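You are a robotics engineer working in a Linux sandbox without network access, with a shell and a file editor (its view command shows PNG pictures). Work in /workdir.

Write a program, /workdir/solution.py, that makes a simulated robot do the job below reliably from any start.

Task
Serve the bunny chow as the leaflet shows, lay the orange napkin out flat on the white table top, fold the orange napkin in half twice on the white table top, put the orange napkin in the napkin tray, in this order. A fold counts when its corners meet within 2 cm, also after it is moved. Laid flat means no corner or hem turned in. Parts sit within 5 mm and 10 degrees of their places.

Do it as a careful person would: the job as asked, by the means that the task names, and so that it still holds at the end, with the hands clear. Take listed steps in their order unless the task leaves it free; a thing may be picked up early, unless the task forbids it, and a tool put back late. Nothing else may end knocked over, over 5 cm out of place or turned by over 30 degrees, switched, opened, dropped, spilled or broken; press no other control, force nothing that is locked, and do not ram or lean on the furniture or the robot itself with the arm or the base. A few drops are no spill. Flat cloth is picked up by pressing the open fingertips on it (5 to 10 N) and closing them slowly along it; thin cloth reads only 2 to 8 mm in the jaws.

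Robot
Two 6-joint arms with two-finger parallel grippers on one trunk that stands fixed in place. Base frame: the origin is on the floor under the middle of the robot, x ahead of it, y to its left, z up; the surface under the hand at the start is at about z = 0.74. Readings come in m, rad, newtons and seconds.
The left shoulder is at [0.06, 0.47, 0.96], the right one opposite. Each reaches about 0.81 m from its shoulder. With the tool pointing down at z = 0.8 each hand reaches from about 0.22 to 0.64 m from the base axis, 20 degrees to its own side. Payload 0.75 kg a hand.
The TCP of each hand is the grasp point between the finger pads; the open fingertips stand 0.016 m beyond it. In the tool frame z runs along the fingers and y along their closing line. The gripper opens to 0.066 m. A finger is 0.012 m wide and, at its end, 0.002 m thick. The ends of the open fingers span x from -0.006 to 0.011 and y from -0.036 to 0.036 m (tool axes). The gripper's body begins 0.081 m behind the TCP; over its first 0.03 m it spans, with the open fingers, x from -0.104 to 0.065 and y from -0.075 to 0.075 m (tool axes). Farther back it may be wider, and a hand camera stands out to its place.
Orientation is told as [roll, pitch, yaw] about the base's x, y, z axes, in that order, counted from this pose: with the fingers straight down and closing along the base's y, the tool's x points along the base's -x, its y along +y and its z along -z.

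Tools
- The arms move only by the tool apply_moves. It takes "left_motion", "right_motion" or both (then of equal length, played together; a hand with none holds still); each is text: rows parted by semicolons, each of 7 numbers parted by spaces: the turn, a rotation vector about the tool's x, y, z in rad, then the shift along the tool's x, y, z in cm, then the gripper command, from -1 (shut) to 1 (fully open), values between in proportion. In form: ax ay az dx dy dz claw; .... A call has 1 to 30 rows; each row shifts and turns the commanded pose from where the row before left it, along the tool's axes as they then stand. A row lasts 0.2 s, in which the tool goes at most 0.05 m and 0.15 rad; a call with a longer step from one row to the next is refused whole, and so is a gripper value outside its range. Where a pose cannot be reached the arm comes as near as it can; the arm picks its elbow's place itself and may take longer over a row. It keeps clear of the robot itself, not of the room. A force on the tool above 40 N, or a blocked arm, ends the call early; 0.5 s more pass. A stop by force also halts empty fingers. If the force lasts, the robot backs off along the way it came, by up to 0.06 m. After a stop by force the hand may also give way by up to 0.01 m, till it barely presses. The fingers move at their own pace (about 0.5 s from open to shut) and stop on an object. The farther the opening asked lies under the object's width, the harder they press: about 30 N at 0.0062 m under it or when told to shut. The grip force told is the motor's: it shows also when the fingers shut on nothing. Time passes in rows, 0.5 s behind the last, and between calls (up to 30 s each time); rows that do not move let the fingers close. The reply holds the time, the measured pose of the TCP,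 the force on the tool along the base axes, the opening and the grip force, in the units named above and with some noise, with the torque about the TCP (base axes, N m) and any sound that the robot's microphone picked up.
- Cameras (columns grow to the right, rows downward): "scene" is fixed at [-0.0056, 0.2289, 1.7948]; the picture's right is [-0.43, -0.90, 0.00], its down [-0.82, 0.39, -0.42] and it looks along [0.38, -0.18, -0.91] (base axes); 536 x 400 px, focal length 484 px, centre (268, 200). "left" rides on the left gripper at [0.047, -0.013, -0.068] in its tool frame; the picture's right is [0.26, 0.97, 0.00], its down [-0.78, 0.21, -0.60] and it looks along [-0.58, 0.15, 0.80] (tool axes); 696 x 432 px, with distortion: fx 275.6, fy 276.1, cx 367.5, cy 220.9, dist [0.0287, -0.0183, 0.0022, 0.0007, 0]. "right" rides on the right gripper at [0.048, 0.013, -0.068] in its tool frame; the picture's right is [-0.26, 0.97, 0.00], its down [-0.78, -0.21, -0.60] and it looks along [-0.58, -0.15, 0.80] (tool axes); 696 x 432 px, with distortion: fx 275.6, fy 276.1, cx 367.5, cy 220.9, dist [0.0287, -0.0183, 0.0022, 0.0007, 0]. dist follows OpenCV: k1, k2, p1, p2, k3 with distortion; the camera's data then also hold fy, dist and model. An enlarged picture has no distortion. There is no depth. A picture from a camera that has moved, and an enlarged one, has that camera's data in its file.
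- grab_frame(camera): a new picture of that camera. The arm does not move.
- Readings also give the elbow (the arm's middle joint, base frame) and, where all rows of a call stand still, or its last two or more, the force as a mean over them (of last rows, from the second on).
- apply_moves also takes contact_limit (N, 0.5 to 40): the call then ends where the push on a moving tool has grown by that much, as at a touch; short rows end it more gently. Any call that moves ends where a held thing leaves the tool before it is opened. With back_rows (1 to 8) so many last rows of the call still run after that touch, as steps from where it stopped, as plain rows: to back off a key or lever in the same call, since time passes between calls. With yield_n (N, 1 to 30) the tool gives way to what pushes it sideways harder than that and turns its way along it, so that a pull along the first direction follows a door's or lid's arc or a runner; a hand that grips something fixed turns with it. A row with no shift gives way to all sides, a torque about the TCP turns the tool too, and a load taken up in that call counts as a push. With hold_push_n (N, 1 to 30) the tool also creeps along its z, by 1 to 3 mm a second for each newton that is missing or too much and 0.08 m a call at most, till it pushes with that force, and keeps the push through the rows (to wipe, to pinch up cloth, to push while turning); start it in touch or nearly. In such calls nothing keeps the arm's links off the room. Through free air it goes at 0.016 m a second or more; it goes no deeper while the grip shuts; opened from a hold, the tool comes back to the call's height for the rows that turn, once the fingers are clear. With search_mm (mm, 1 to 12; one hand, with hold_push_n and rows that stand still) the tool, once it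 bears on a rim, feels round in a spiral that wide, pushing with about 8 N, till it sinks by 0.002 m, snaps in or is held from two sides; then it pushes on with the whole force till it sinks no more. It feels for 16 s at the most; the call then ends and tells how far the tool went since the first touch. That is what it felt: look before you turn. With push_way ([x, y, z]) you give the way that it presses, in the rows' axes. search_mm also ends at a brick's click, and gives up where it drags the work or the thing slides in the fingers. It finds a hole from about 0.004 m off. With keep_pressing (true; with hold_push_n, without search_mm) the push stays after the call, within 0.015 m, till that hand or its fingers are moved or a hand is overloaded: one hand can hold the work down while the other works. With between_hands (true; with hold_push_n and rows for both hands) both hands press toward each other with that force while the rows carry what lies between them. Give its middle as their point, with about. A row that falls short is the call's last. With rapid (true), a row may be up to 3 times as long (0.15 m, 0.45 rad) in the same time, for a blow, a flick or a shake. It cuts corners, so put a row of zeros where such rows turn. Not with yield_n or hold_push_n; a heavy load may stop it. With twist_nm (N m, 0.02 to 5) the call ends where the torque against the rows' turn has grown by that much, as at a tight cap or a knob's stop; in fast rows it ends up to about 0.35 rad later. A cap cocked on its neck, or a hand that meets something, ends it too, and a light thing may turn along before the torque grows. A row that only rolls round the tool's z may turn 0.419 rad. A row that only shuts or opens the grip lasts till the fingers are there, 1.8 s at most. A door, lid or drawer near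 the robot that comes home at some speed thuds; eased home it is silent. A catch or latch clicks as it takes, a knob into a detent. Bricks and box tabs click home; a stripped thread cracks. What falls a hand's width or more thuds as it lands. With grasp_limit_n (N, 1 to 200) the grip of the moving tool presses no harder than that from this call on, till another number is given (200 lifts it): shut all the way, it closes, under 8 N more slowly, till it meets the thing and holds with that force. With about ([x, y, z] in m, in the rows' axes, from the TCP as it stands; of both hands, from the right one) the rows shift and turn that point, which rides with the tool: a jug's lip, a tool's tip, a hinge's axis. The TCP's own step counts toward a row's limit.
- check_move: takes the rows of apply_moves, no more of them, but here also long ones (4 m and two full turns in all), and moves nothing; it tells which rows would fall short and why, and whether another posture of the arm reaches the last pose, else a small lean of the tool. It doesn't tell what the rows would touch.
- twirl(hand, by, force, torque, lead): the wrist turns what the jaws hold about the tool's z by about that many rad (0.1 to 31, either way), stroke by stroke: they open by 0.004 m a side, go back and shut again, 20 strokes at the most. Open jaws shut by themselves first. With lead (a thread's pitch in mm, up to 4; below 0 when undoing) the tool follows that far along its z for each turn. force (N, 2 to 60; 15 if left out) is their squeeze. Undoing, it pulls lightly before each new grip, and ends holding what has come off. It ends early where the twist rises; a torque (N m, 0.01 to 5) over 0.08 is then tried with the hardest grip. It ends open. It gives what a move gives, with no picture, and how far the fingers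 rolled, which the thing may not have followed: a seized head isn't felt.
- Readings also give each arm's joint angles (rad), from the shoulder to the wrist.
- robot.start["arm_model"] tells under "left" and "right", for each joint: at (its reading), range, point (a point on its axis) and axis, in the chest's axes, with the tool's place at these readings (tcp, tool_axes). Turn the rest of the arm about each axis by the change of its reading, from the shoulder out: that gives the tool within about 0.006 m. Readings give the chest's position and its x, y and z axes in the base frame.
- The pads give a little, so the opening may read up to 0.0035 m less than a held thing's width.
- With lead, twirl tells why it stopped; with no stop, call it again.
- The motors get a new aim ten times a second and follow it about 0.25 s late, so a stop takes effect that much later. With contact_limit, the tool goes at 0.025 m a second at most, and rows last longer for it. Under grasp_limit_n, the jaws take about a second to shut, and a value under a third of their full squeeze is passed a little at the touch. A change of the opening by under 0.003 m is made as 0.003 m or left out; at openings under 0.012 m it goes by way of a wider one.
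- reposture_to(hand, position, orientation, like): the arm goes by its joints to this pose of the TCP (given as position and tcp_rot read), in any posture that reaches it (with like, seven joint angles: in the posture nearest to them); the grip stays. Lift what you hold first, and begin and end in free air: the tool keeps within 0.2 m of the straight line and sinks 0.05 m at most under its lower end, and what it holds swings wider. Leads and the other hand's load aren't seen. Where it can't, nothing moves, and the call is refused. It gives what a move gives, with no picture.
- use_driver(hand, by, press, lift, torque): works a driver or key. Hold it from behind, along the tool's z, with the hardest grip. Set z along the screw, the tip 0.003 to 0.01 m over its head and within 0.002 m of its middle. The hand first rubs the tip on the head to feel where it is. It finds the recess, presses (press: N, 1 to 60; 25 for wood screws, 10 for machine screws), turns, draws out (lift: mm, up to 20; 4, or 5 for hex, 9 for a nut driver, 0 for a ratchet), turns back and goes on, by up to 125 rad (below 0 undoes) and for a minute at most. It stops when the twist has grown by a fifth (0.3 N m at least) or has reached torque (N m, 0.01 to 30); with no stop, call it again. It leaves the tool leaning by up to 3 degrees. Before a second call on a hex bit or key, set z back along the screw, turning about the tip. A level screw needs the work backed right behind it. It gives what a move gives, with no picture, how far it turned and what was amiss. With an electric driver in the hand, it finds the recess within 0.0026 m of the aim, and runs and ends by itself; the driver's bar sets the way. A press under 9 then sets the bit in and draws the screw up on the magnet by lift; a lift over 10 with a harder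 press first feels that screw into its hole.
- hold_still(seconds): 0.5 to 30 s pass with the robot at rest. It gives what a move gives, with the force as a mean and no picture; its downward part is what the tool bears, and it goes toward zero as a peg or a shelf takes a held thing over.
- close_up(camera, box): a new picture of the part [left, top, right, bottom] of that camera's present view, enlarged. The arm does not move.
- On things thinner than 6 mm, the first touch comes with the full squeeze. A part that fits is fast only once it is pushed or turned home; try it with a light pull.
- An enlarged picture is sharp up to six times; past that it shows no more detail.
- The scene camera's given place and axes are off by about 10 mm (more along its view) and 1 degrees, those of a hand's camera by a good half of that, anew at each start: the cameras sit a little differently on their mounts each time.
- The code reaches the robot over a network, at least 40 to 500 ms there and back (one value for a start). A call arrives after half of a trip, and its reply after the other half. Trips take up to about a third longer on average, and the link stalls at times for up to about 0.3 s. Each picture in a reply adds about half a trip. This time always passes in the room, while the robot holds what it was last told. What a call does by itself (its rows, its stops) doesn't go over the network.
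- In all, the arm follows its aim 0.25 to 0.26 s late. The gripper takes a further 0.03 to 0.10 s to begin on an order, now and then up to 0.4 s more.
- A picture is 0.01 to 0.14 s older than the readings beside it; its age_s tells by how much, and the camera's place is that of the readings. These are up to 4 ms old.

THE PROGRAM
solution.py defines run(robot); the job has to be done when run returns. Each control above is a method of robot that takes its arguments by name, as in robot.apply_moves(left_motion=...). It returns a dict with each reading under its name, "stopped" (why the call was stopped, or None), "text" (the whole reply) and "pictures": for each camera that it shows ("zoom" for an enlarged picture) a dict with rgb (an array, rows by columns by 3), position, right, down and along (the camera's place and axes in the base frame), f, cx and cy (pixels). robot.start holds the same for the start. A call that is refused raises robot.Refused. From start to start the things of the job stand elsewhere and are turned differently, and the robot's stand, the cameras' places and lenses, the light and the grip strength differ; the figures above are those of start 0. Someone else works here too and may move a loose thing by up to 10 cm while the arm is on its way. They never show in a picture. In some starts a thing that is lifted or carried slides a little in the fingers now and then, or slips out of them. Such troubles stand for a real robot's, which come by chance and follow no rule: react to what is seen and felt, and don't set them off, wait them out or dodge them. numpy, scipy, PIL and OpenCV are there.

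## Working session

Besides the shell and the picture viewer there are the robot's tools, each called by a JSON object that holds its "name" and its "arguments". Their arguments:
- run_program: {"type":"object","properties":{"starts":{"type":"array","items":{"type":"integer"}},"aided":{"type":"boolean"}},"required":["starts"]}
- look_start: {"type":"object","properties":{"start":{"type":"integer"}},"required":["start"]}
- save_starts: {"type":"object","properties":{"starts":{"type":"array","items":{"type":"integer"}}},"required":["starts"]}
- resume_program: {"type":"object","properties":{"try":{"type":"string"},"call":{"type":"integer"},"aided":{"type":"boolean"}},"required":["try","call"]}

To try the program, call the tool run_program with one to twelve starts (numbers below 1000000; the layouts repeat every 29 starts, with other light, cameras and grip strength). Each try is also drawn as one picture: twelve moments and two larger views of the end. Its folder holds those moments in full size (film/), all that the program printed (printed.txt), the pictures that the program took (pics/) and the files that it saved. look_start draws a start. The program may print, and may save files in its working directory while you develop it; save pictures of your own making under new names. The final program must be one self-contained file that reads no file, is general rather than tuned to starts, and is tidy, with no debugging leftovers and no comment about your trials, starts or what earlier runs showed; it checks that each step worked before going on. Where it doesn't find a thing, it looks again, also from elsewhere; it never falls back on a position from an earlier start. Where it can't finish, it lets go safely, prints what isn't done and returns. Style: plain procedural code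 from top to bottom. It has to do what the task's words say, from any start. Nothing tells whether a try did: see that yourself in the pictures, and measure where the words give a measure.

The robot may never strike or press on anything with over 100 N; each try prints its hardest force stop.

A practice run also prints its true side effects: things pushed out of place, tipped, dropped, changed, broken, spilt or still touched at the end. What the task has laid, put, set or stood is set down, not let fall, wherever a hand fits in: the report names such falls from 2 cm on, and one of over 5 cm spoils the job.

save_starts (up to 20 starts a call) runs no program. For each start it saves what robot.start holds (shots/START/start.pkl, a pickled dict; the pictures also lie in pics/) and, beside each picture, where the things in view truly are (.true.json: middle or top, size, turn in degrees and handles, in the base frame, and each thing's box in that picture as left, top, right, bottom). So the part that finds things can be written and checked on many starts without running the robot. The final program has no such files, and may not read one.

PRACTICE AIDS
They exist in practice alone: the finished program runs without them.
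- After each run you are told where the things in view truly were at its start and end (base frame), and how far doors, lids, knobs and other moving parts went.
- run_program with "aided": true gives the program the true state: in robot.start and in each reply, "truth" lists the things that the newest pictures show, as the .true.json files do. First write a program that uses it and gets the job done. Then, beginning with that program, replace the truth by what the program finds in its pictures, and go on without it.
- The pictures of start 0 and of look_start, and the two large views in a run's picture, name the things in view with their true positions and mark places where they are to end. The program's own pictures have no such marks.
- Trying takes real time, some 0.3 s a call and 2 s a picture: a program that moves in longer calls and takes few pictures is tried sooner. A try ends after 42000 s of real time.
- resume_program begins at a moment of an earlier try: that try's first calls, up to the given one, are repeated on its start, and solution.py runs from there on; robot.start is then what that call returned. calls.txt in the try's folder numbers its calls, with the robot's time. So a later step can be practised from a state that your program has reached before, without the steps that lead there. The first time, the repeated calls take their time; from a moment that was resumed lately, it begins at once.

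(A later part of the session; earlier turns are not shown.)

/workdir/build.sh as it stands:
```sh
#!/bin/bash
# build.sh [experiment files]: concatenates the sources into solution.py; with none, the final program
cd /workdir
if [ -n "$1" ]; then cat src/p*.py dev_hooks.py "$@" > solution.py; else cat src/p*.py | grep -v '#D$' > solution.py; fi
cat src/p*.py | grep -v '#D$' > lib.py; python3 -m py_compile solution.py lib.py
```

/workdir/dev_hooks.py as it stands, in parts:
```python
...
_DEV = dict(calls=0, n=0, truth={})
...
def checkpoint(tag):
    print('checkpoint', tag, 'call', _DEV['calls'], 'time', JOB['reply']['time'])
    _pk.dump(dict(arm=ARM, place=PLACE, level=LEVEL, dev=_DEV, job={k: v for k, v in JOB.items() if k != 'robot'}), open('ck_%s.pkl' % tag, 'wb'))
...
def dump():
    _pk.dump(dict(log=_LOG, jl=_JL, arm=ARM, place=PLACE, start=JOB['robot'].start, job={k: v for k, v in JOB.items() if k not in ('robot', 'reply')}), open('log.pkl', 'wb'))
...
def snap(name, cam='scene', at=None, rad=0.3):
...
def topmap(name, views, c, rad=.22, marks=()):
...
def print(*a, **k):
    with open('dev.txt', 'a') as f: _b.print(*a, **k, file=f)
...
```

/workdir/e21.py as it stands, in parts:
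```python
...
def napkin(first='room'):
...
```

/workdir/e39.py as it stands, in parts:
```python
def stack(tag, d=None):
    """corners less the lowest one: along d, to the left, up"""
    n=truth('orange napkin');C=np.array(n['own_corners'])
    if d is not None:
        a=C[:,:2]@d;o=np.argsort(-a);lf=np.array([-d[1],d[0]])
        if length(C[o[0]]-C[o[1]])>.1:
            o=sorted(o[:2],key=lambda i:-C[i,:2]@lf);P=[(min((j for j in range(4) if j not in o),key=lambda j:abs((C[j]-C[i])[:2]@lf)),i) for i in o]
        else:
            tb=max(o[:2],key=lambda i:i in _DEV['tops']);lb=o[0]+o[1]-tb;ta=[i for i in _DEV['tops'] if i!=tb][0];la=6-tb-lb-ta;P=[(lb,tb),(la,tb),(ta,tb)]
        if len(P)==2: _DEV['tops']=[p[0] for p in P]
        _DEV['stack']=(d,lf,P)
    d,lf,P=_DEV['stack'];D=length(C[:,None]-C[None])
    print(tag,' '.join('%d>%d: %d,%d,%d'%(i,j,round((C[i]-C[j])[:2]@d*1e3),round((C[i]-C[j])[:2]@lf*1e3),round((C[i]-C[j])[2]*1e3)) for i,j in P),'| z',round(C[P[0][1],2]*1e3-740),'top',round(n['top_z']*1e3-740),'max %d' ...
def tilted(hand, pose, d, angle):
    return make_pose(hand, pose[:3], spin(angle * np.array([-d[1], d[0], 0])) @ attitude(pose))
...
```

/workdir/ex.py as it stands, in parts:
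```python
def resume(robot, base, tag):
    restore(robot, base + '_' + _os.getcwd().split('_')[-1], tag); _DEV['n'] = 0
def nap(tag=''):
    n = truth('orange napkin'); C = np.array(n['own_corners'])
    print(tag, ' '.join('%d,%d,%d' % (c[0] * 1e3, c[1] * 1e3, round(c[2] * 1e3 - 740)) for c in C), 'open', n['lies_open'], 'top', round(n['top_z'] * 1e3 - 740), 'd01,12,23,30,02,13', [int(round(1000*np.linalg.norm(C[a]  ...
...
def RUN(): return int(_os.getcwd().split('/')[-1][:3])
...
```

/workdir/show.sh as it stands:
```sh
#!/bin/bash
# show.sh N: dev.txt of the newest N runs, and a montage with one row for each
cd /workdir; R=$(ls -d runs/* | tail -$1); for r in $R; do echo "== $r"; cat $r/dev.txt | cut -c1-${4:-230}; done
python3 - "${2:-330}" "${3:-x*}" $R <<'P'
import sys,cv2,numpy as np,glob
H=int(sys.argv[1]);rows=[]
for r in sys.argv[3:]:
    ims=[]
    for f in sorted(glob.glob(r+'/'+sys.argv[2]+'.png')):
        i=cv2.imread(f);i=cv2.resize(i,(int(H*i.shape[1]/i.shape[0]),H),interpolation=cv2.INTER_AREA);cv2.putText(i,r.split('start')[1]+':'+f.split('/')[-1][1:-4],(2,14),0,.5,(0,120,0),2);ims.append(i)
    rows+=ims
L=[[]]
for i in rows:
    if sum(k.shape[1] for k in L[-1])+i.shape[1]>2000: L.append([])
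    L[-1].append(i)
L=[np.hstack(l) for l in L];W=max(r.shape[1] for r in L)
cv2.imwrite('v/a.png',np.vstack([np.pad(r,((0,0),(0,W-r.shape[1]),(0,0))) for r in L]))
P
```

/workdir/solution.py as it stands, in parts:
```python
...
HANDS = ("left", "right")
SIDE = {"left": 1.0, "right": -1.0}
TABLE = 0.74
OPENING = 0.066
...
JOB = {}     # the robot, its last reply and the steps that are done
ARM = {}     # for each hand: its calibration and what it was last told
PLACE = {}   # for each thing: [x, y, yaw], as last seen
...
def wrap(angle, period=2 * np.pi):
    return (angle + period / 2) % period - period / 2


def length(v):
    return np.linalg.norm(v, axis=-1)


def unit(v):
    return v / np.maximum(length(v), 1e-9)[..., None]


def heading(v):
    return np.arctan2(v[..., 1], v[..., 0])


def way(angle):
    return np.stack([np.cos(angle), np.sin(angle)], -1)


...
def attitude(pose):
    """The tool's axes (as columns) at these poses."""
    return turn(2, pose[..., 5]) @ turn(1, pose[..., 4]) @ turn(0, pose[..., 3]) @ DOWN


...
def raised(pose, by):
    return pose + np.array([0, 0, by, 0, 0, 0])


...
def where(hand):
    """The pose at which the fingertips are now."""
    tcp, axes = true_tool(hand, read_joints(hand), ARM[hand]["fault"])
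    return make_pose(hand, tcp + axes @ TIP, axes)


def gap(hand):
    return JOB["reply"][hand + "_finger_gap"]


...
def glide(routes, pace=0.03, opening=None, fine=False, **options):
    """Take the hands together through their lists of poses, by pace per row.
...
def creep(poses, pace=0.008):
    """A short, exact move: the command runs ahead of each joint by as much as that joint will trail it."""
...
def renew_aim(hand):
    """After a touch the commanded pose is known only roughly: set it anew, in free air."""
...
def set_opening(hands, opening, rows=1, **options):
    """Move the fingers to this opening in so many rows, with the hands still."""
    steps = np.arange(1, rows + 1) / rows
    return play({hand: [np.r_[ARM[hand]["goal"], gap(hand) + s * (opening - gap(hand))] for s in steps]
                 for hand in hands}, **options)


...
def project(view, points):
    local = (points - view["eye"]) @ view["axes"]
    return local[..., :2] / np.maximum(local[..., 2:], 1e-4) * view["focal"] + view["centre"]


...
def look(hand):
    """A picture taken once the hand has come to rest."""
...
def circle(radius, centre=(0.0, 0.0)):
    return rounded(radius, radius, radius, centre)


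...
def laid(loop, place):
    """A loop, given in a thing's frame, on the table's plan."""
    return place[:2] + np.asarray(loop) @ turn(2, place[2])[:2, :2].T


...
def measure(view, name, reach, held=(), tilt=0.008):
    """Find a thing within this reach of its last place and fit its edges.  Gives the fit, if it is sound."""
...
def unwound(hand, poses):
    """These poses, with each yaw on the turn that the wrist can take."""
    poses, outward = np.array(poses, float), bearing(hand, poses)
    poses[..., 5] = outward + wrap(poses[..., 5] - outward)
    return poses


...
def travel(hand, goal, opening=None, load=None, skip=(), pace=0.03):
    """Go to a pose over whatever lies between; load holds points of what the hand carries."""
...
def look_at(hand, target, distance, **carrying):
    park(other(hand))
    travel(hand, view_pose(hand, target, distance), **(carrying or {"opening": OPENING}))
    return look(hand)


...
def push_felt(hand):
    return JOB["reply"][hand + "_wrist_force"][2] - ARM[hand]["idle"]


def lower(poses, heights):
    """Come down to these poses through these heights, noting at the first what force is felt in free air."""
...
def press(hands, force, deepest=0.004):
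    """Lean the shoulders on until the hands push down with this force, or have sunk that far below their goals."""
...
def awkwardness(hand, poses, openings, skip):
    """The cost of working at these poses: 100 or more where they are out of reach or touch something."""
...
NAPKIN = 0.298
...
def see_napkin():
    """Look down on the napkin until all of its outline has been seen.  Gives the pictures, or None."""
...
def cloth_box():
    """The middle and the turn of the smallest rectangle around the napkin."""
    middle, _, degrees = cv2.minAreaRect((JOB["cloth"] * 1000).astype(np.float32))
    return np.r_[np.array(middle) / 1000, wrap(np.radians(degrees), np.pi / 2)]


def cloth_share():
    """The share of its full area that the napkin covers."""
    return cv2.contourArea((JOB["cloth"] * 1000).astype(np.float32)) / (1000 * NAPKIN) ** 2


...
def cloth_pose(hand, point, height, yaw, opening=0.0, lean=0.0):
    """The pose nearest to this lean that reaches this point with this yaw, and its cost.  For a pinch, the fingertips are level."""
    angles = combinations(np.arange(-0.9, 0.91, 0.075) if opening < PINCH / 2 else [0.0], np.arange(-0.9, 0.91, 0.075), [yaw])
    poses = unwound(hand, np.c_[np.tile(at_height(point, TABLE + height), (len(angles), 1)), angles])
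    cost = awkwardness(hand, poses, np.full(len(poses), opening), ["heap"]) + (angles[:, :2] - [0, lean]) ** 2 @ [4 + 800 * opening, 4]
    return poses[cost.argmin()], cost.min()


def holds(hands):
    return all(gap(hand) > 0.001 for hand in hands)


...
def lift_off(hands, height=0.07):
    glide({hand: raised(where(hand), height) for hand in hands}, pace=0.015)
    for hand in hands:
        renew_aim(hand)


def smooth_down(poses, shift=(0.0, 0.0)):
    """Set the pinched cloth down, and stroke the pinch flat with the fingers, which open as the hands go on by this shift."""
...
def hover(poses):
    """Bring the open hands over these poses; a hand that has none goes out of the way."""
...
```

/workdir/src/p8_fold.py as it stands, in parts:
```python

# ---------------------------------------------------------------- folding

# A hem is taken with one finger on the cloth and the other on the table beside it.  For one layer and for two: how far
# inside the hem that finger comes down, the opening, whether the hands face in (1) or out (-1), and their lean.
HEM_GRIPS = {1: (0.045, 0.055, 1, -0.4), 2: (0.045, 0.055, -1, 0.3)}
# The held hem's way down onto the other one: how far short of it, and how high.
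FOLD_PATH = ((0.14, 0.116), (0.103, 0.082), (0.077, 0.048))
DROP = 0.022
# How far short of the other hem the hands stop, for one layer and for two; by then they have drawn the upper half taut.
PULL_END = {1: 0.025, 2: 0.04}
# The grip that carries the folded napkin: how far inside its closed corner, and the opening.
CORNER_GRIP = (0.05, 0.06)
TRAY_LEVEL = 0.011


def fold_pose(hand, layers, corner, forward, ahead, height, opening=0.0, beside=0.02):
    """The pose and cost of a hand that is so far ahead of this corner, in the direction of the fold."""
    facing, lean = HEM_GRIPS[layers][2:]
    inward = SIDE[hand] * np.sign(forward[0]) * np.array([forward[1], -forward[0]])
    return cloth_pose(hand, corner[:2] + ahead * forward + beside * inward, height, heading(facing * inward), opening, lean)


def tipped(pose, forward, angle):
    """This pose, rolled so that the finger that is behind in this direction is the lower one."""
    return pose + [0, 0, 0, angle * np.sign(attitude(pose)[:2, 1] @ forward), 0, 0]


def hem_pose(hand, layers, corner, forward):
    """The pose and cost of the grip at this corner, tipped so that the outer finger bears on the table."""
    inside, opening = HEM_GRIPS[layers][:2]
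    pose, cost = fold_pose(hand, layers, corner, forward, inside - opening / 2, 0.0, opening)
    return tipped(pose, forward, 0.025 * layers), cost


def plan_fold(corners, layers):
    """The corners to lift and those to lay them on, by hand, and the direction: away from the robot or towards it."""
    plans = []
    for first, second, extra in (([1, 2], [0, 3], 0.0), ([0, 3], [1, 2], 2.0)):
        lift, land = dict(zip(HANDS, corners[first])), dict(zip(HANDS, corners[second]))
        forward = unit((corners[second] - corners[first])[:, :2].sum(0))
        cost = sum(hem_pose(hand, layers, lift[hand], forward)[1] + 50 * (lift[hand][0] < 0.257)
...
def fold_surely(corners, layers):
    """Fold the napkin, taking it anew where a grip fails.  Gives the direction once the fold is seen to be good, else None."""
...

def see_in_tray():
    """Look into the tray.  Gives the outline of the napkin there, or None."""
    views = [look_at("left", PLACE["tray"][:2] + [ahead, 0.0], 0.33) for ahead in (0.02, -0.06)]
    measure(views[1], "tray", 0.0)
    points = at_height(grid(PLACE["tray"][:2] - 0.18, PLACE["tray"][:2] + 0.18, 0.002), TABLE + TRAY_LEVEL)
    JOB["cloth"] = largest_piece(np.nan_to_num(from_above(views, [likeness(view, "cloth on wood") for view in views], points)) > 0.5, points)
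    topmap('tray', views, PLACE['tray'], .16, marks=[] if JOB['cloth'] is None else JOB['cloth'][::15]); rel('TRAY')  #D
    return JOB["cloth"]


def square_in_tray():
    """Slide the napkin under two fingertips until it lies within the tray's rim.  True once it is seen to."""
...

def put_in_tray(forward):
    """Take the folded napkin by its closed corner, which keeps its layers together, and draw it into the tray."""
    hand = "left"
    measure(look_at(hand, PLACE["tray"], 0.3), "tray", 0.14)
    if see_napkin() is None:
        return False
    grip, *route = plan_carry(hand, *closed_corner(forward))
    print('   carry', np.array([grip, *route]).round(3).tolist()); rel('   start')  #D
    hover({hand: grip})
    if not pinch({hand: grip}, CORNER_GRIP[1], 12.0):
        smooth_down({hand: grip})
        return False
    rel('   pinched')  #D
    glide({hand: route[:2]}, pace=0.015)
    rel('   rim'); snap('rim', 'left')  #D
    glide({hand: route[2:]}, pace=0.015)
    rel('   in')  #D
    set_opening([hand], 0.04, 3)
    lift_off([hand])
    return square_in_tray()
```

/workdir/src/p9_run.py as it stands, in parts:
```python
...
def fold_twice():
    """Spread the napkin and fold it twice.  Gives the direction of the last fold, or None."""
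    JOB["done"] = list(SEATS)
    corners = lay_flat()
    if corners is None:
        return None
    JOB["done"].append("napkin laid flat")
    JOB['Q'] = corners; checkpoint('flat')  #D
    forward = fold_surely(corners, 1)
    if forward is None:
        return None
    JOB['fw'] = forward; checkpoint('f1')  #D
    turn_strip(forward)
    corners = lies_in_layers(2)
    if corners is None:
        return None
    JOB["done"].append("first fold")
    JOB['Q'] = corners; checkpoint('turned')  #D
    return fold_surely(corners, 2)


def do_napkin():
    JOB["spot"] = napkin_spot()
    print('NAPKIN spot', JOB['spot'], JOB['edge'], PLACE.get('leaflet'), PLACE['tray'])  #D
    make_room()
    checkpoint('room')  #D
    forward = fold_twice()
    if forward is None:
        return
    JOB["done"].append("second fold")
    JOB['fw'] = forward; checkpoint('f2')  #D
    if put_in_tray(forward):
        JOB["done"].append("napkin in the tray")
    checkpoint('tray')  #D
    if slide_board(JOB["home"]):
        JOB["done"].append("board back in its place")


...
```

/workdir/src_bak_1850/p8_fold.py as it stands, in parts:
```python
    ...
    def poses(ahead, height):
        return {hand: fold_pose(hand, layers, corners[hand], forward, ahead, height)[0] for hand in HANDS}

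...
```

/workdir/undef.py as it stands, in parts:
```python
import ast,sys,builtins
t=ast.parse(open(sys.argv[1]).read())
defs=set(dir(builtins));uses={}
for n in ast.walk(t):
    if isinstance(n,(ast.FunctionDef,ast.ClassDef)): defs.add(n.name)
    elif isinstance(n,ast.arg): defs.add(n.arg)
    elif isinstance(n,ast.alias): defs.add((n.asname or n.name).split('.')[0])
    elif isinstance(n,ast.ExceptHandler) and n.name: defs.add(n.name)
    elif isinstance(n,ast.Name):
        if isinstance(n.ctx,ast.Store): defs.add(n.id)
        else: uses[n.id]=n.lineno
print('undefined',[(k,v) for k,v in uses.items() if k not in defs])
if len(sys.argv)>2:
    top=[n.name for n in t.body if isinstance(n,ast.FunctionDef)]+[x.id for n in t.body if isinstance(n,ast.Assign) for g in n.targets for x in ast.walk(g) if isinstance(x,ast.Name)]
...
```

```bash
cd /workdir && python3 - <<'P'
s=open('src/p8_fold.py').read()
tray=s[s.index('def see_in_tray'):s.index('def put_in_tray')]
new='''

# ---------------------------------------------------------------- folding

# The napkin is pinched along its middle and lifted, so that its halves hang together; then it is laid down, crease first.
# The way down: how far the fingertips have gone on, their height, and the hand's tilt.
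LAYING = np.array([(0.0, 0.145, 0.15), (0.015, 0.122, 0.2), (0.06, 0.105, 0.3), (0.11, 0.07, 0.45), (0.15, 0.03, 0.6), (0.18, 0.012, 0.65)])
ENTERING = np.array([(-0.15, 0.16, 0.1), (-0.09, 0.135, 0.2), (-0.03, 0.11, 0.3), (0.025, 0.07, 0.45), (0.05, 0.04, 0.55), (0.06, 0.022, 0.6)])
FOLD_OPENING = 0.062
TRAY_LEVEL = 0.011
V = dict(force1=7.0, force2=8.0, loose1=0.02, loose2=0.016, open2=0.064, aside=0.0, regrip=(0.034, 0.3, 0.012))


def tipped(pose, forward, angle):
    """This pose, rolled so that the finger that leads in this direction is the lower one."""
    return pose - [0, 0, 0, angle * np.sign(attitude(pose)[:2, 1] @ forward), 0, 0]


def route_of(grip, forward, steps):
    """The poses of a hand that goes from this grip through these steps of [ahead, height, tilt]."""
    return np.array([tipped(grip + np.r_[ahead * forward, height, 0, 0, 0], forward, tilt) for ahead, height, tilt in steps])


def route_cost(hand, route):
    return awkwardness(hand, np.array(route), np.full(len(route), 0.024), ["heap"]).sum()


def pinch_ridge(poses, opening, force, loose):
    """Gather a ridge under the pressing fingertips, then ease off and take hold of it.  True if all hands hold it."""
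    glide({hand: raised(pose, 0.04) for hand, pose in poses.items()}, pace=0.015, opening=opening, grasp_limit_n=200)
    lower(poses, [0.022, 0.01, 0.003])
    press(poses, force, 0.012)
    print('   touch', [(((where(h) - poses[h]) * 1e3).round(1)[:3], round(push_felt(h), 1)) for h in poses], end='')  #D
    set_opening(poses, loose, int((opening - loose) / 0.006) + 1)
    glide({hand: raised(where(hand), 0.006) for hand in poses}, pace=0.01)
    return shut(poses)


def shut(hands):
    for _ in range(4):
        set_opening(hands, 0.0)
        if all(JOB["reply"][hand + "_grasp_force"] > 15 for hand in hands):
            break
    print(' gap', [gap(h) for h in hands])  #D
    return holds(hands)


def lay_down(routes, forward):
    """Draw the hanging napkin down along these routes, let go of its crease and slip the fingers off it."""
    glide({hand: route[:2] for hand, route in routes.items()}, pace=0.015)
    stack('   hang')  #D
    glide({hand: route[2:4] for hand, route in routes.items()}, pace=0.015)
    stack('   mid')  #D
    glide({hand: route[4:] for hand, route in routes.items()}, pace=0.012)
    stack('   low'); print('      z', [round((where(h)[2] - TABLE) * 1e3) for h in routes], [gap(h) for h in routes])  #D
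    set_opening(routes, 0.02, 2)
    glide({hand: [route[-1] + np.r_[0.02 * forward, 0.018, 0, 0, 0], route[-1] + np.r_[0.035 * forward, 0.06, 0, 0, 0]] for hand, route in routes.items()}, pace=0.012)
    for hand in routes:
        renew_aim(hand)
    stack('   off')  #D
    JOB["cloth"] = np.mean([route[-1, :2] for route in routes.values()], 0) - 0.055 * forward + circle(0.1)


def fold(grips, forward, back, layers):
    """Lift the napkin by these pinches on its middle and lay it down in this direction, beginning so far back."""
    stack('FOLD %d %s' % (layers, forward.round(2)), forward)  #D
    steps = np.vstack([(0.0, 0.13, 0.1), LAYING - [back, 0, 0]])
    routes = {hand: route_of(grip, forward, steps) for hand, grip in grips.items()}
    print('   cost', [round(route_cost(h, routes[h]), 1) for h in routes])  #D
    hover(grips)
    held = pinch_ridge(grips, *((FOLD_OPENING, V['force1'], V['loose1']) if layers == 1 else (V['open2'], V['force2'], V['loose2'])))
    stack('   pinched')  #D
    if not held:
        smooth_down(grips)
        return False
    lay_down(routes, forward)
    return True


def first_fold(corners):
    """Both hands take the middles of the side hems, and lay the napkin down towards the robot."""
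    forward, grips = unit((corners[[1, 2]] - corners[[0, 3]])[:, :2].sum(0)), {}
    for hand, (near, far) in zip(HANDS, (corners[[1, 0], :2], corners[[2, 3], :2])):
        point = laid([0.1475, -SIDE[hand] * 0.018], np.r_[near, heading(far - near)])
        grips[hand] = cloth_pose(hand, point, 0.0, heading(forward) + SIDE[hand] * np.pi / 2, FOLD_OPENING, -0.15)[0]
    return fold(grips, forward, 0.52 - corners[:, 0].mean(), 1)


def second_fold(corners):
    """The left hand takes the middle of the folded napkin, and lays it down towards the tray."""
    forward = unit((corners[[0, 1]] - corners[[3, 2]])[:, :2].sum(0))
    grip = unwound("left", [*laid([0.0, -V['aside']], np.r_[corners[:, :2].mean(0), heading(forward)]), TABLE, 0.0, 0.0, heading(forward) - np.pi / 2])
    return fold({"left": grip}, forward, 0.05, 2)


def lies_in_layers(layers):
    """Look at the napkin.  Gives its corners if it lies as a clean rectangle of so many layers, else None."""
    views = see_napkin()
    if views is None:
        return None
    corners = spread_corners(views)
    sides = np.sort(length(corners[:, :2] - np.roll(corners[:, :2], 1, 0)))
    excess = sides - NAPKIN / np.repeat([min(layers, 2), max(layers / 2, 1)], 2)
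    nap('L%d share %.3f %s %s' % (layers, cloth_share(), corners[:, 3].round(2), (excess * 1e3).round())); topmap('L%d' % layers, views, cloth_box()[:2], marks=corners[:, :2])  #D
    return corners if excess.min() > -0.03 and excess.max() < 0.016 and 0.88 < layers * cloth_share() < 1.08 else None


def plan_carry(corners):
    """The grip on the middle of the last crease, the route from there into the tray, and the way in."""
    outward = unit((corners[[0, 1]] - corners[[3, 2]])[:, :2].sum(0))
    opening, tilt, inset = V['regrip']
    point, plans = corners[:, :2].mean(0) + (0.0735 - inset) * outward, []
    grip = unwound("left", [*point, TABLE, 0.0, 0.0, heading(outward) - np.pi / 2])
    for entry in PLACE["tray"][2] + np.arange(4) * np.pi / 2:
        swing = wrap(entry - heading(outward))
        route = route_of(np.r_[PLACE["tray"][:2], grip[2:5], grip[5] + swing], way(entry), ENTERING)
        route = np.vstack([route_of(grip, outward, [(0.0, 0.15, 0.1)]), route])
        plans.append((route_cost("left", route) + 3 * abs(swing), route, way(entry)))
    print('   carry costs', [round(p[0]) for p in plans], PLACE['tray'])  #D
    return raised(tipped(grip, outward, tilt), opening / 2 * tilt), *min(plans, key=lambda plan: plan[0])[1:]


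'''+tray+'''def put_in_tray():
    """Take the folded napkin by its last crease, which keeps its layers together, and draw it into the tray."""
    hand = "left"
    measure(look_at(hand, PLACE["tray"], 0.3), "tray", 0.14)
    corners = lies_in_layers(4)
    if corners is None:
        return False
    grip, route, entry = plan_carry(corners)
    hover({hand: grip})
    glide({hand: raised(grip, 0.04)}, pace=0.015, opening=V['regrip'][0])
    lower({hand: grip}, [0.022, 0.01, 0.003])
    press([hand], 3.0, 0.006)
    stack('   astride'); snap('astride', 'left')  #D
    set_opening([hand], 0.013, 4)
    if not shut([hand]):
        smooth_down({hand: grip})
        return False
    stack('   gripped'); snap('gripped', 'left')  #D
    lay_down({hand: route}, entry)
    return square_in_tray()
'''
open('src/p8_fold.py','w').write(new)
s=open('src/p9_run.py').read()
a=s.index("    forward = fold_surely(corners, 1)");b=s.index("def do_napkin")
s=s[:a]+'''    return fold_flat(corners)


def fold_flat(corners):
    corners = lies_in_layers(2) if first_fold(corners) else None
    if corners is None:
        return False
    JOB["done"].append("first fold")
    JOB['Q'] = corners; checkpoint('f1')  #D
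    return second_fold(corners)


'''+s[b:]
s=s.replace('''    forward = fold_twice()
    if forward is None:
        return
''','''    if not fold_twice():
        return
''').replace("JOB['fw'] = forward; checkpoint('f2')","checkpoint('f2')").replace("put_in_tray(forward)","put_in_tray()")
open('src/p9_run.py','w').write(s)
e=open('e39.py').read();e=e[:e.index('def tilted')]
e=e.replace("if length(C[o[0]]-C[o[1]])>.1:","if min(length(C[i]-C[j]) for i in range(4) for j in range(i))>.15:")
open('ex.py','a').write(e)
P
cat > e40.py <<'E'
_lil=lies_in_layers
def lies_in_layers(layers):
    global spread_corners
    sc=spread_corners;got=[]
    def keep(v): got.append(sc(v));return got[-1]
    spread_corners=keep
    try: r=_lil(layers)
    finally: spread_corners=sc
    if r is None: print('   CHECK',layers,'BAD')
    return got[-1] if got else None
def run(robot):
    resume(robot,'111','flat')
    try:
        fold_flat(JOB['Q']);checkpoint('f2');put_in_tray();stack('END')
    finally: dump()
E
./build.sh ex.py e40.py && python3 undef.py solution.py
```

```text
undefined []
```

{"name": "resume_program", "arguments": {"try": "111_start14", "call": 325, "aided": true}}

```text
start 14: the program ran to its end; ended at 626 s after 68 calls; force stops 0; side effects: none; picture: runs/113_start14/film.png
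truly, at the start (base frame, m): serving board middle [0.342, -0.11, 0.748], turned -89.0 degrees; curry-filled loaf middle [0.513, -0.287, 0.77], turned -31.0 degrees; bread plug middle [0.606, -0.083, 0.752], turned 174.0 degrees; sambal spoon middle [0.574, 0.01, 0.746], turned -164.0 degrees; carrot sambal dish middle [0.433, -0.435, 0.756], turned -149.0 degrees; chutney dish middle [0.612, -0.211, 0.756], turned -106.0 degrees; raita dish middle [0.633, -0.367, 0.756], turned -51.0 degrees; orange napkin middle [0.487, 0.172, 0.758], its own corners [[0.466, 0.178, 0.74], [0.434, 0.091, 0.757], [0.5, 0.05, 0.741], [0.572, 0.255, 0.741]], 31% lying open; white table top top [0.556, 0.04, 0.74], turned -90.0 degrees; tray top [0.516, 0.475, 0.745], turned -113.0 degrees
truly, at the end (base frame, m): serving board middle [0.362, -0.278, 0.748], turned -85.0 degrees; curry-filled loaf middle [0.355, -0.216, 0.779], turned 95.0 degrees; bread plug middle [0.355, -0.215, 0.812], turned -85.0 degrees; sambal spoon middle [0.311, -0.321, 0.755], turned -83.0 degrees; carrot sambal dish middle [0.413, -0.285, 0.765], turned 125.0 degrees; chutney dish middle [0.418, -0.349, 0.765], turned -126.0 degrees; raita dish middle [0.361, -0.322, 0.765], turned -51.0 degrees; orange napkin middle [0.513, 0.481, 0.754], its own corners [[0.529, 0.394, 0.746], [0.541, 0.393, 0.747], [0.539, 0.391, 0.747], [0.547, 0.419, 0.746]], 23% lying open; white table top top [0.556, 0.04, 0.74], turned -90.0 degrees; tray top [0.516, 0.475, 0.745], turned -113.0 degrees; napkin tray middle [0.516, 0.475, 0.754], turned -113.0 degrees
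```

```bash
cd /workdir && ./show.sh 1 400
```

```text
== runs/113_start14
FOLD 1 [-1.   -0.01] 2>1: -286,-2,0 3>0: -292,-5,0 | z 1 top 8 
   cost [np.float64(0.0), np.float64(0.0)]
   touch [(array([ 0.5, -0.4,  2.7]), 7.9), (array([0.5, 0.9, 2.6]), 6.9)] gap [0.003, 0.0025]
   pinched 2>1: -229,-3,0 3>0: -233,-4,0 | z 1 top 25 
   hang 2>1: -13,7,6 3>0: -1,-1,-2 | z 14 top 148 
   mid 2>1: 2,3,0 3>0: -9,2,0 | z 1 top 101 
   low 2>1: 3,3,1 3>0: -4,1,0 | z 1 top 22 
      z [11, 11] [0.0027, 0.0022]
   off 2>1: 3,3,1 3>0: -4,1,0 | z 1 top 16 
L2 share 0.443 [0.89 0.66 0.72 0.72] [-17. -13.  -2.  -2.] 450,186,1 464,-108,1 461,-111,2 454,185,1 open 0.47 top 16 d01,12,23,30,02,13 [294, 4, 296, 4, 297, 293]
checkpoint f1 call 354 time 549.4
FOLD 2 [-0.03  1.  ] 0>3: 1,4,0 1>3: -293,-2,0 2>3: -296,1,1 | z 1 top 16 max 297
   cost [np.float64(0.2)]
   touch [(array([-0.5, -0.1,  2.1]), 7.2)] gap [0.0022]
   pinched 0>3: 7,3,-1 1>3: -235,-4,-1 2>3: -237,-1,-1 | z 2 top 43 max 244
   hang 0>3: -9,-7,-7 1>3: -39,-24,2 2>3: -56,-21,3 | z 12 top 164 max 59
   mid 0>3: -3,-1,0 1>3: -25,-6,0 2>3: -54,-10,0 | z 1 top 113 max 55
   low 0>3: -3,1,-1 1>3: -13,-14,3 2>3: -16,-16,9 | z 1 top 38 max 24
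      z [11] [0.0022]
   off 0>3: -3,1,-1 1>3: -14,-15,3 2>3: -17,-17,9 | z 1 top 31 max 26
checkpoint f2 call 368 time 577.4
L4 share 0.217 [0.41 0.8  0.51 0.65] [-33. -17.   0.   5.] 442,61,0 458,50,4 460,47,10 443,64,1 open 0.23 top 31 d01,12,23,30,02,13 [20, 7, 26, 3, 25, 21]
   CHECK 4 BAD
   carry costs [119, 321, 525, 606] [0.5234 0.4721 1.1642]
   astride 0>3: -3,1,-1 1>3: -14,-15,3 2>3: -17,-17,10 | z 1 top 31 max 26
 gap [0.0022]
   gripped 0>3: -6,-14,0 1>3: -5,-15,0 2>3: -5,-16,1 | z 1 top 34 max 17
   hang 0>3: -17,-1,-6 1>3: -43,-2,2 2>3: -52,3,2 | z 31 top 180 max 52
   mid 0>3: -2,-6,-16 1>3: -11,-8,-6 2>3: -15,-5,-3 | z 22 top 126 max 18
   low 0>3: -26,19,-1 1>3: -26,6,0 2>3: -28,8,1 | z 7 top 39 max 32
      z [17] [0.0022]
   off 0>3: -25,19,0 1>3: -26,7,1 2>3: -28,9,1 | z 6 top 32 max 31
TRAY max 31 rel -4,-30,0 7,-26,1 6,-29,1 c3 [547. 419.   6.] open 0.23 top 32
   in tray [0.001 0.005] 3.0 0.08
END 0>3: -25,19,0 1>3: -26,7,1 2>3: -28,9,1 | z 6 top 32 max 31
```

View /workdir/v/a.png

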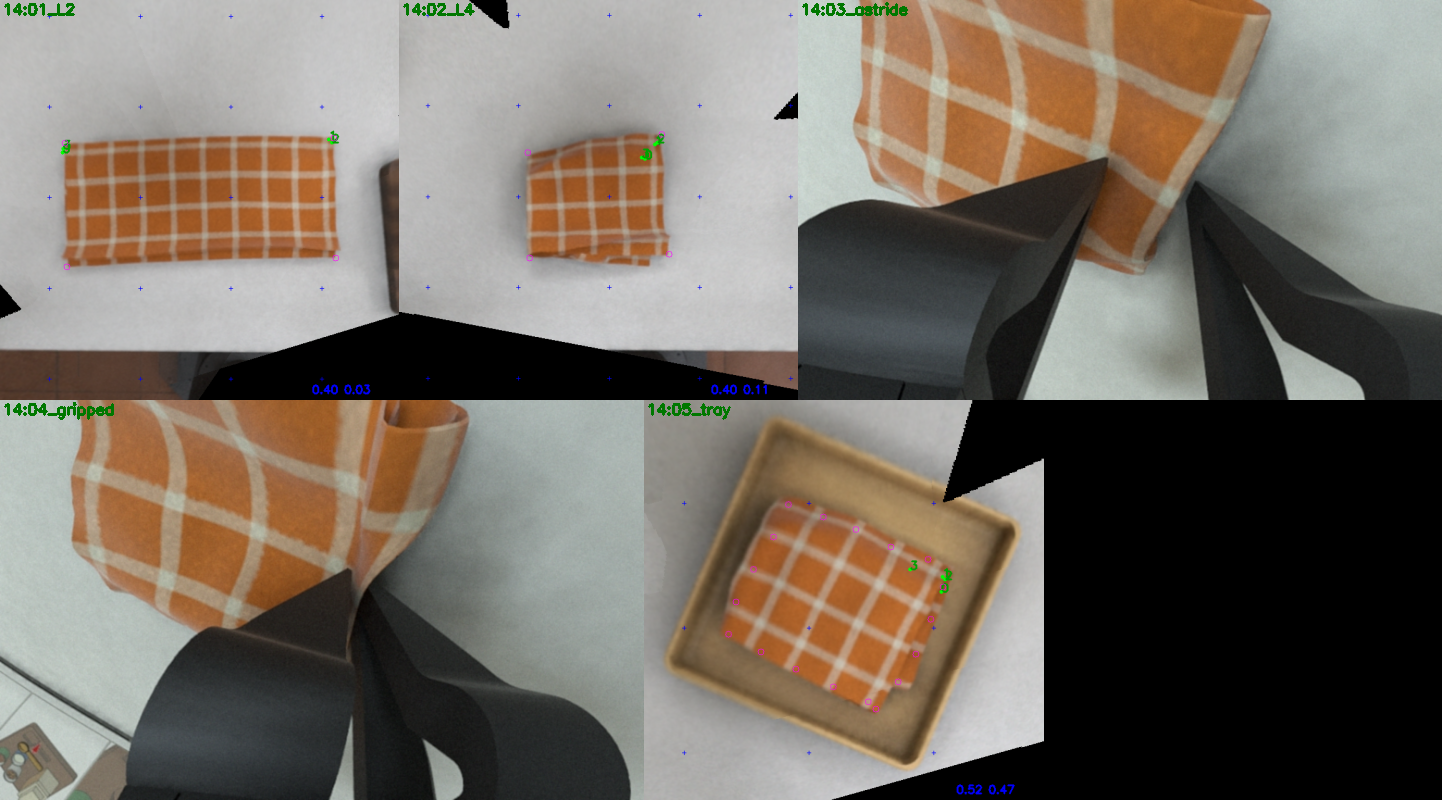

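```bash
cd /workdir && cat >> ex.py <<'E'
def side(tag,target,yaw,hand='left',r=0.05,dist=.075):
    travel(hand,unwound(hand,np.r_[target[:2]-dist*way(yaw),.80,0,-.65,yaw]),OPENING)
    v=look(hand);u=project(v,np.array([target]))[0];s=r*276/length(v['eye']-target)
    p=JOB['robot'].close_up(camera=hand,box=[int(max(0,u[0]-s*1.6)),int(max(0,u[1]-s)),int(min(696,u[0]+s*1.6)),int(min(432,u[1]+s))])['pictures']['zoom']
    _DEV['n']+=1;cv2.imwrite('x%02d_%s.png'%(_DEV['n'],tag),p['rgb'][...,::-1])
def lax():
    _lil=globals()['lies_in_layers']
    def lies(layers):
        global spread_corners
        sc=spread_corners;got=[]
        def keep(v): got.append(sc(v));return got[-1]
        spread_corners=keep
        try: r=_lil(layers)
        finally: spread_corners=sc
        if r is None: print('   CHECK',layers,'BAD')
        return got[-1] if got else None
    globals()['lies_in_layers']=lies
E
cat > e40.py <<'E'
lax()
def iron(Q,span,force=6.):
    d=unit((Q[[1,2]]-Q[[0,3]])[:,:2].sum(0));place=np.r_[Q[[1,2],:2].mean(0),heading(-d)]
    P=lambda a,h:{k:cloth_pose(k,laid([a,SIDE[k]*span/2],place),h,place[2]-SIDE[k]*np.pi/2+np.pi*(span<.2),0.,.3 if span<.2 else -.15)[0] for k in HANDS}
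    return P
def run(robot):
    resume(robot,'113','f1');Q=JOB['Q']
    try:
        tg=np.r_[Q[1,0]+.03,Q[1,1],.745]
        side('before',tg,-np.pi/2)
        d=unit((Q[[1,2]]-Q[[0,3]])[:,:2].sum(0));place=np.r_[Q[[1,2],:2].mean(0),heading(-d)]
        P=lambda a,y,h:{k:cloth_pose(k,laid([a,SIDE[k]*y],place),h,place[2],0.,0.)[0] for k in HANDS}
        hover(P(.04,.11,0))
        for y in (.11,):
            glide({k:raised(p,.04) for k,p in P(.04,y,0).items()},pace=.015,opening=.05)
            lower(P(.04,y,0),[.022,.012,.006]);stack('low')
            glide(P(-.004,y,.006),pace=.008,fine=True);stack('swept')
            press(HANDS,6.,.012);stack('pressed');lift_off(HANDS);stack('off')
        lies_in_layers(2);side('after',tg,-np.pi/2)
    finally: dump()
E
./build.sh ex.py e40.py && python3 undef.py solution.py
```

```text
undefined []
```

{"name": "resume_program", "arguments": {"try": "113_start14", "call": 354, "aided": true}}

```text
start 14: the program ran to its end; ended at 598 s after 27 calls; force stops 0; side effects: none; picture: runs/114_start14/film.png
truly, at the start (base frame, m): serving board middle [0.342, -0.11, 0.748], turned -89.0 degrees; curry-filled loaf middle [0.513, -0.287, 0.77], turned -31.0 degrees; bread plug middle [0.606, -0.083, 0.752], turned 174.0 degrees; sambal spoon middle [0.574, 0.01, 0.746], turned -164.0 degrees; carrot sambal dish middle [0.433, -0.435, 0.756], turned -149.0 degrees; chutney dish middle [0.612, -0.211, 0.756], turned -106.0 degrees; raita dish middle [0.633, -0.367, 0.756], turned -51.0 degrees; orange napkin middle [0.487, 0.172, 0.758], its own corners [[0.466, 0.178, 0.74], [0.434, 0.091, 0.757], [0.5, 0.05, 0.741], [0.572, 0.255, 0.741]], 31% lying open; white table top top [0.556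, 0.04, 0.74], turned -90.0 degrees; tray top [0.516, 0.475, 0.745], turned -113.0 degrees
truly, at the end (base frame, m): serving board middle [0.362, -0.278, 0.748], turned -85.0 degrees; curry-filled loaf middle [0.355, -0.216, 0.779], turned 95.0 degrees; bread plug middle [0.355, -0.215, 0.812], turned -85.0 degrees; sambal spoon middle [0.311, -0.321, 0.755], turned -83.0 degrees; carrot sambal dish middle [0.413, -0.285, 0.765], turned 125.0 degrees; chutney dish middle [0.418, -0.349, 0.765], turned -126.0 degrees; raita dish middle [0.361, -0.322, 0.765], turned -51.0 degrees; orange napkin middle [0.35, 0.03, 0.742], its own corners [[0.412, 0.179, 0.741], [0.421, -0.114, 0.741], [0.418, -0.117, 0.742], [0.416, 0.177, 0.741]], 45% lying open; white table top top [0.556, 0.04, 0.74], turned -90.0 degrees; tray top [0.516, 0.475, 0.745], turned -113.0 degrees; napkin tray middle [0.516, 0.475, 0.754], turned -113.0 degrees
```

```bash
cd /workdir && ./show.sh 1 400
```

```text
== runs/114_start14
low 2>1: 3,3,1 3>0: -4,1,0 | z 1 top 16 
swept 2>1: 3,3,1 3>0: -4,1,0 | z 1 top 16 
pressed 2>1: 2,4,1 3>0: -4,1,0 | z 1 top 16 
off 2>1: 3,3,1 3>0: -4,2,0 | z 1 top 15 
L2 share 0.445 [0.9  0.8  0.78 0.71] [-15. -13.  -4.   4.] 412,179,1 421,-114,1 418,-117,2 416,177,1 open 0.45 top 15 d01,12,23,30,02,13 [293, 4, 294, 4, 296, 291]
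```

View /workdir/v/a.png

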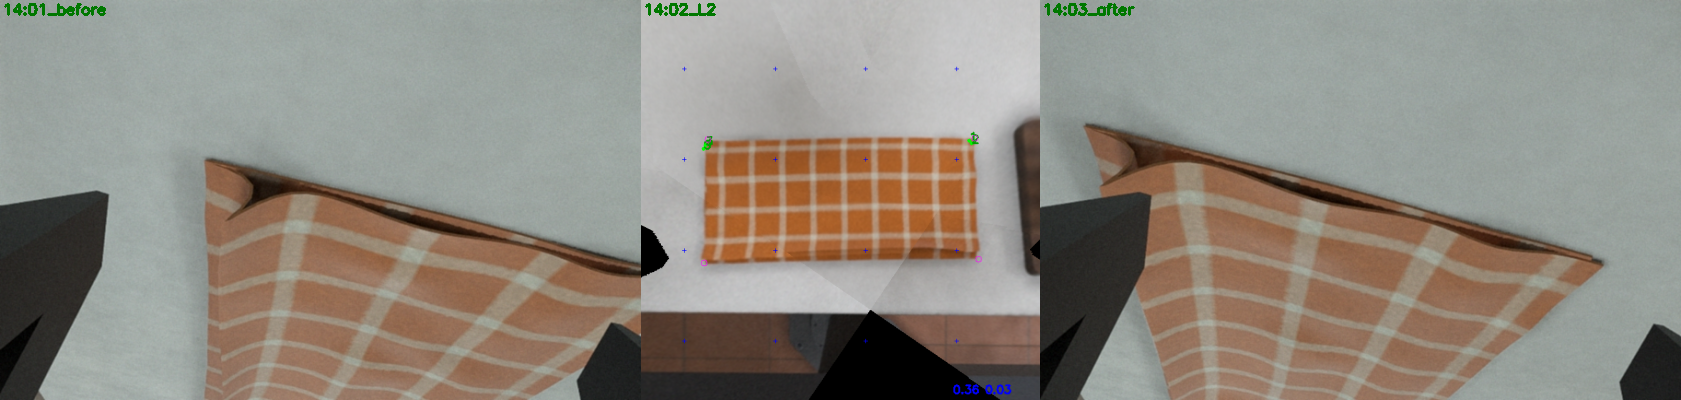

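```bash
cd /workdir && cat > e40.py <<'E'
lax()
_stack=stack
def stack(tag,d=None):
    _stack(tag,d)
    if tag.strip() in ('pinched','hang','low','off'):
        c=(where('left')[:3]+where('right')[:3])/2
        if tag.strip()!='off': snap(tag.strip(),'left')
        snap(tag.strip(),'scene',c+[.02,0,-.01],.13)
def run(robot):
    resume(robot,'111','flat')
    try:
        first_fold(JOB['Q'])
    finally: dump()
E
./build.sh ex.py e40.py && python3 undef.py solution.py
```

```text
undefined []
```

{"name": "resume_program", "arguments": {"try": "111_start14", "call": 325, "aided": true}}

```text
start 14: the program ran to its end; ended at 530 s after 27 calls; force stops 0; side effects: none; picture: runs/115_start14/film.png
truly, at the start (base frame, m): serving board middle [0.342, -0.11, 0.748], turned -89.0 degrees; curry-filled loaf middle [0.513, -0.287, 0.77], turned -31.0 degrees; bread plug middle [0.606, -0.083, 0.752], turned 174.0 degrees; sambal spoon middle [0.574, 0.01, 0.746], turned -164.0 degrees; carrot sambal dish middle [0.433, -0.435, 0.756], turned -149.0 degrees; chutney dish middle [0.612, -0.211, 0.756], turned -106.0 degrees; raita dish middle [0.633, -0.367, 0.756], turned -51.0 degrees; orange napkin middle [0.487, 0.172, 0.758], its own corners [[0.466, 0.178, 0.74], [0.434, 0.091, 0.757], [0.5, 0.05, 0.741], [0.572, 0.255, 0.741]], 31% lying open; white table top top [0.556, 0.04, 0.74], turned -90.0 degrees; tray top [0.516, 0.475, 0.745], turned -113.0 degrees
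truly, at the end (base frame, m): serving board middle [0.362, -0.278, 0.748], turned -85.0 degrees; curry-filled loaf middle [0.355, -0.216, 0.779], turned 95.0 degrees; bread plug middle [0.355, -0.215, 0.812], turned -85.0 degrees; sambal spoon middle [0.311, -0.321, 0.755], turned -83.0 degrees; carrot sambal dish middle [0.413, -0.285, 0.765], turned 125.0 degrees; chutney dish middle [0.418, -0.349, 0.765], turned -126.0 degrees; raita dish middle [0.361, -0.322, 0.765], turned -51.0 degrees; orange napkin middle [0.392, 0.036, 0.742], its own corners [[0.452, 0.186, 0.741], [0.465, -0.109, 0.741], [0.461, -0.112, 0.742], [0.456, 0.184, 0.741]], 47% lying open; white table top top [0.556, 0.04, 0.74], turned -90.0 degrees; tray top [0.516, 0.475, 0.745], turned -113.0 degrees; napkin tray middle [0.516, 0.475, 0.754], turned -113.0 degrees
```

```bash
cd /workdir && ./show.sh 1 400
```

```text
== runs/115_start14
FOLD 1 [-1.   -0.01] 2>1: -286,-2,0 3>0: -292,-5,0 | z 1 top 8 
   cost [np.float64(0.0), np.float64(0.0)]
   touch [(array([-0.2, -0.2,  2.6]), 7.9), (array([0.5, 0.1, 2.6]), 6.3)] gap [0.0025, 0.0027]
   pinched 2>1: -230,-6,0 3>0: -233,-8,0 | z 1 top 18 
   hang 2>1: -11,4,6 3>0: -1,1,-1 | z 14 top 148 
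   mid 2>1: -14,1,17 3>0: -6,2,0 | z 1 top 101 
   low 2>1: 4,4,0 3>0: -3,1,0 | z 1 top 23 
      z [11, 12] [0.0025, 0.0027]
   off 2>1: 4,3,1 3>0: -4,2,0 | z 1 top 15 
```

View /workdir/v/a.png

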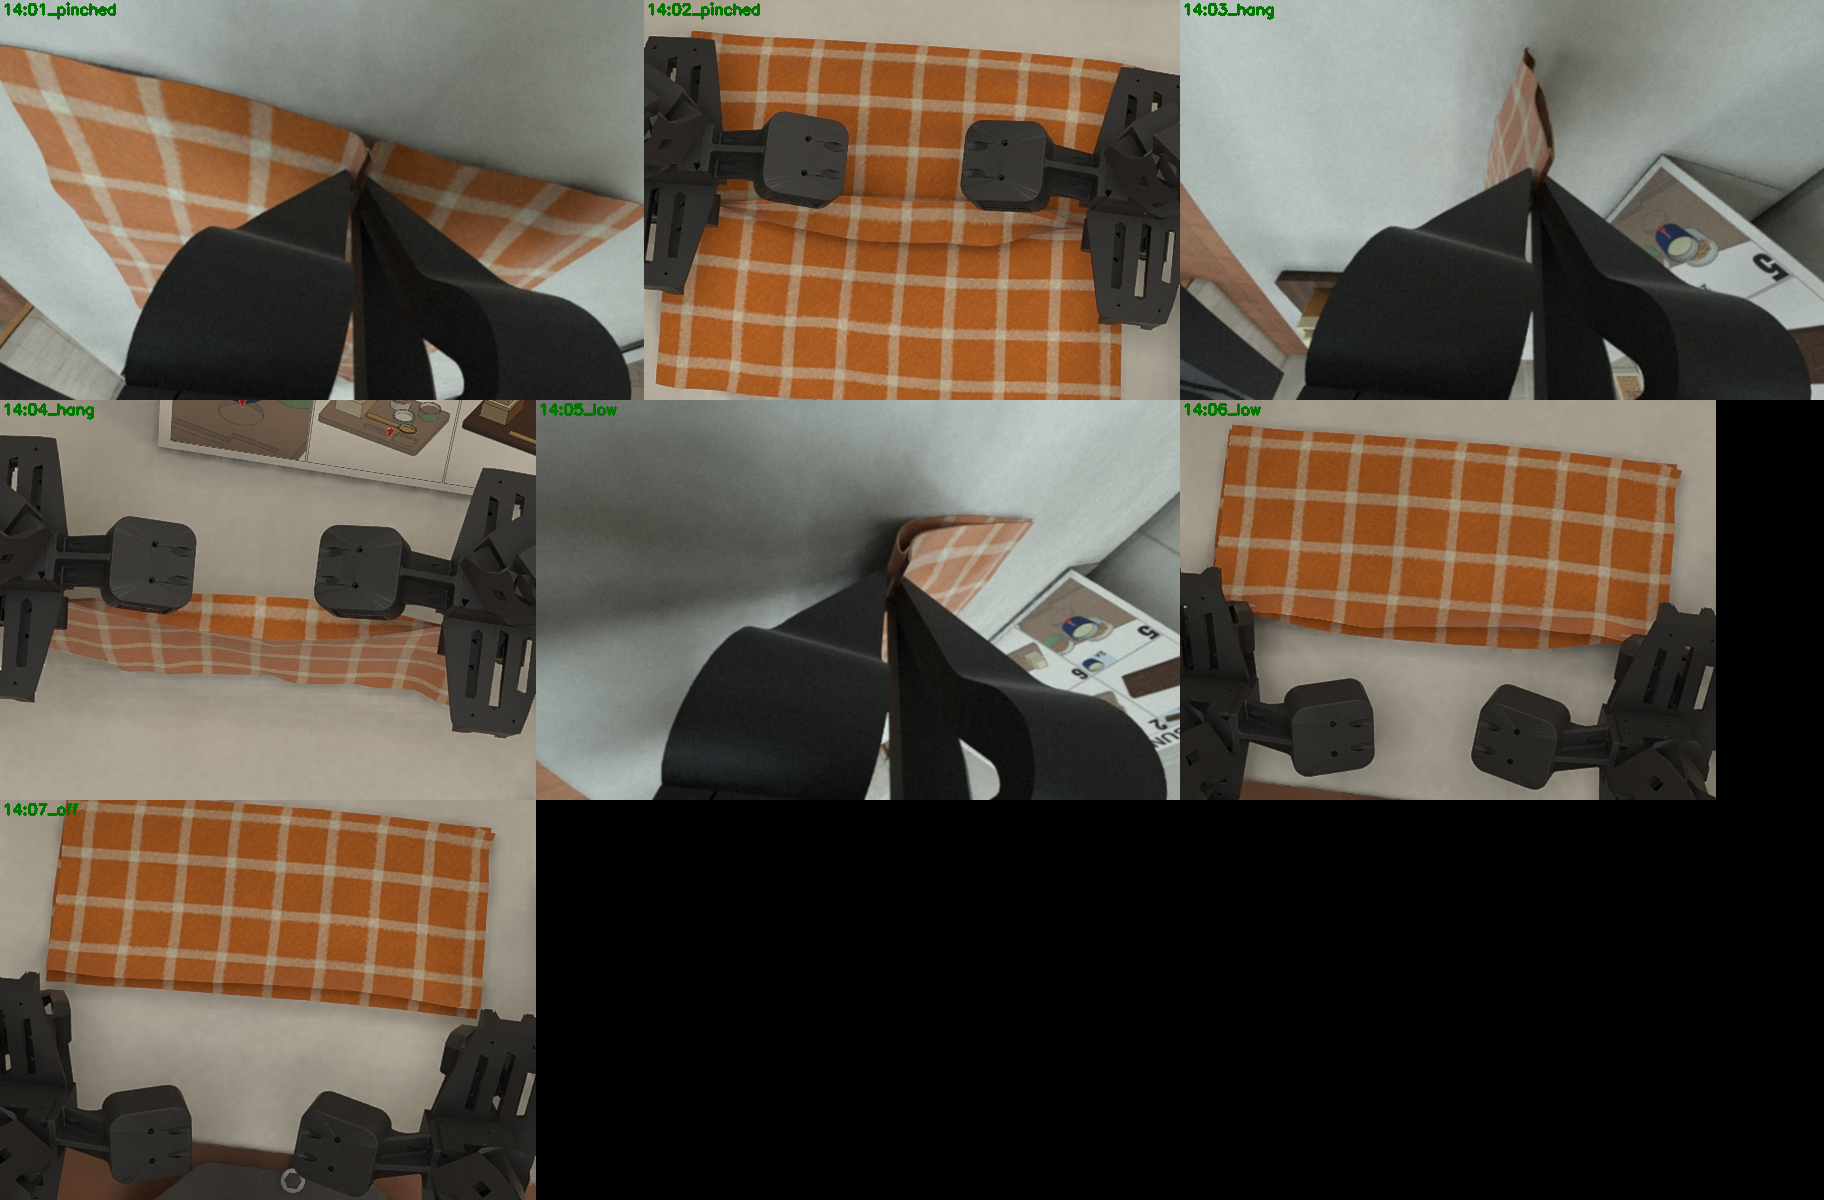

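```bash
cd /workdir && python3 - <<'P'
s=open('src/p8_fold.py').read()
s=s.replace('''    glide({hand: raised(where(hand), 0.006) for hand in poses}, pace=0.01)
    return shut(poses)''','''    stack('   gathered')  #D
    for hand in poses:
        ARM[hand]["lead"] = np.zeros(6)
    creep({hand: raised(pose, V['lift']) for hand, pose in poses.items()})
    print('   lift', [round((where(h)[2] - TABLE) * 1e3, 1) for h in poses], end='')  #D
    return shut(poses)''').replace("(FOLD_OPENING, V['force1']","(V['open1'], V['force1']").replace("V = dict(","V = dict(lift=0.01, open1=0.054, ").replace("loose1=0.02,","loose1=0.022,")
open('src/p8_fold.py','w').write(s)
P
cat > e40.py <<'E'
lax()
_stack=stack
def stack(tag,d=None):
    _stack(tag,d)
    if tag.strip() in ('pinched','off'):
        c=np.mean([where(h)[:3] for h in HANDS],0)
        snap(tag.strip(),'scene',c+[.02,0,-.01],.13)
def run(robot):
    resume(robot,'111','flat')
    V.update({116:dict(),117:dict(open1=.047,loose1=.014)}[RUN()])
    try:
        first_fold(JOB['Q']);JOB['Q']=lies_in_layers(2);checkpoint('f1')
    finally: dump()
E
./build.sh ex.py e40.py && python3 undef.py solution.py
```

```text
undefined []
```

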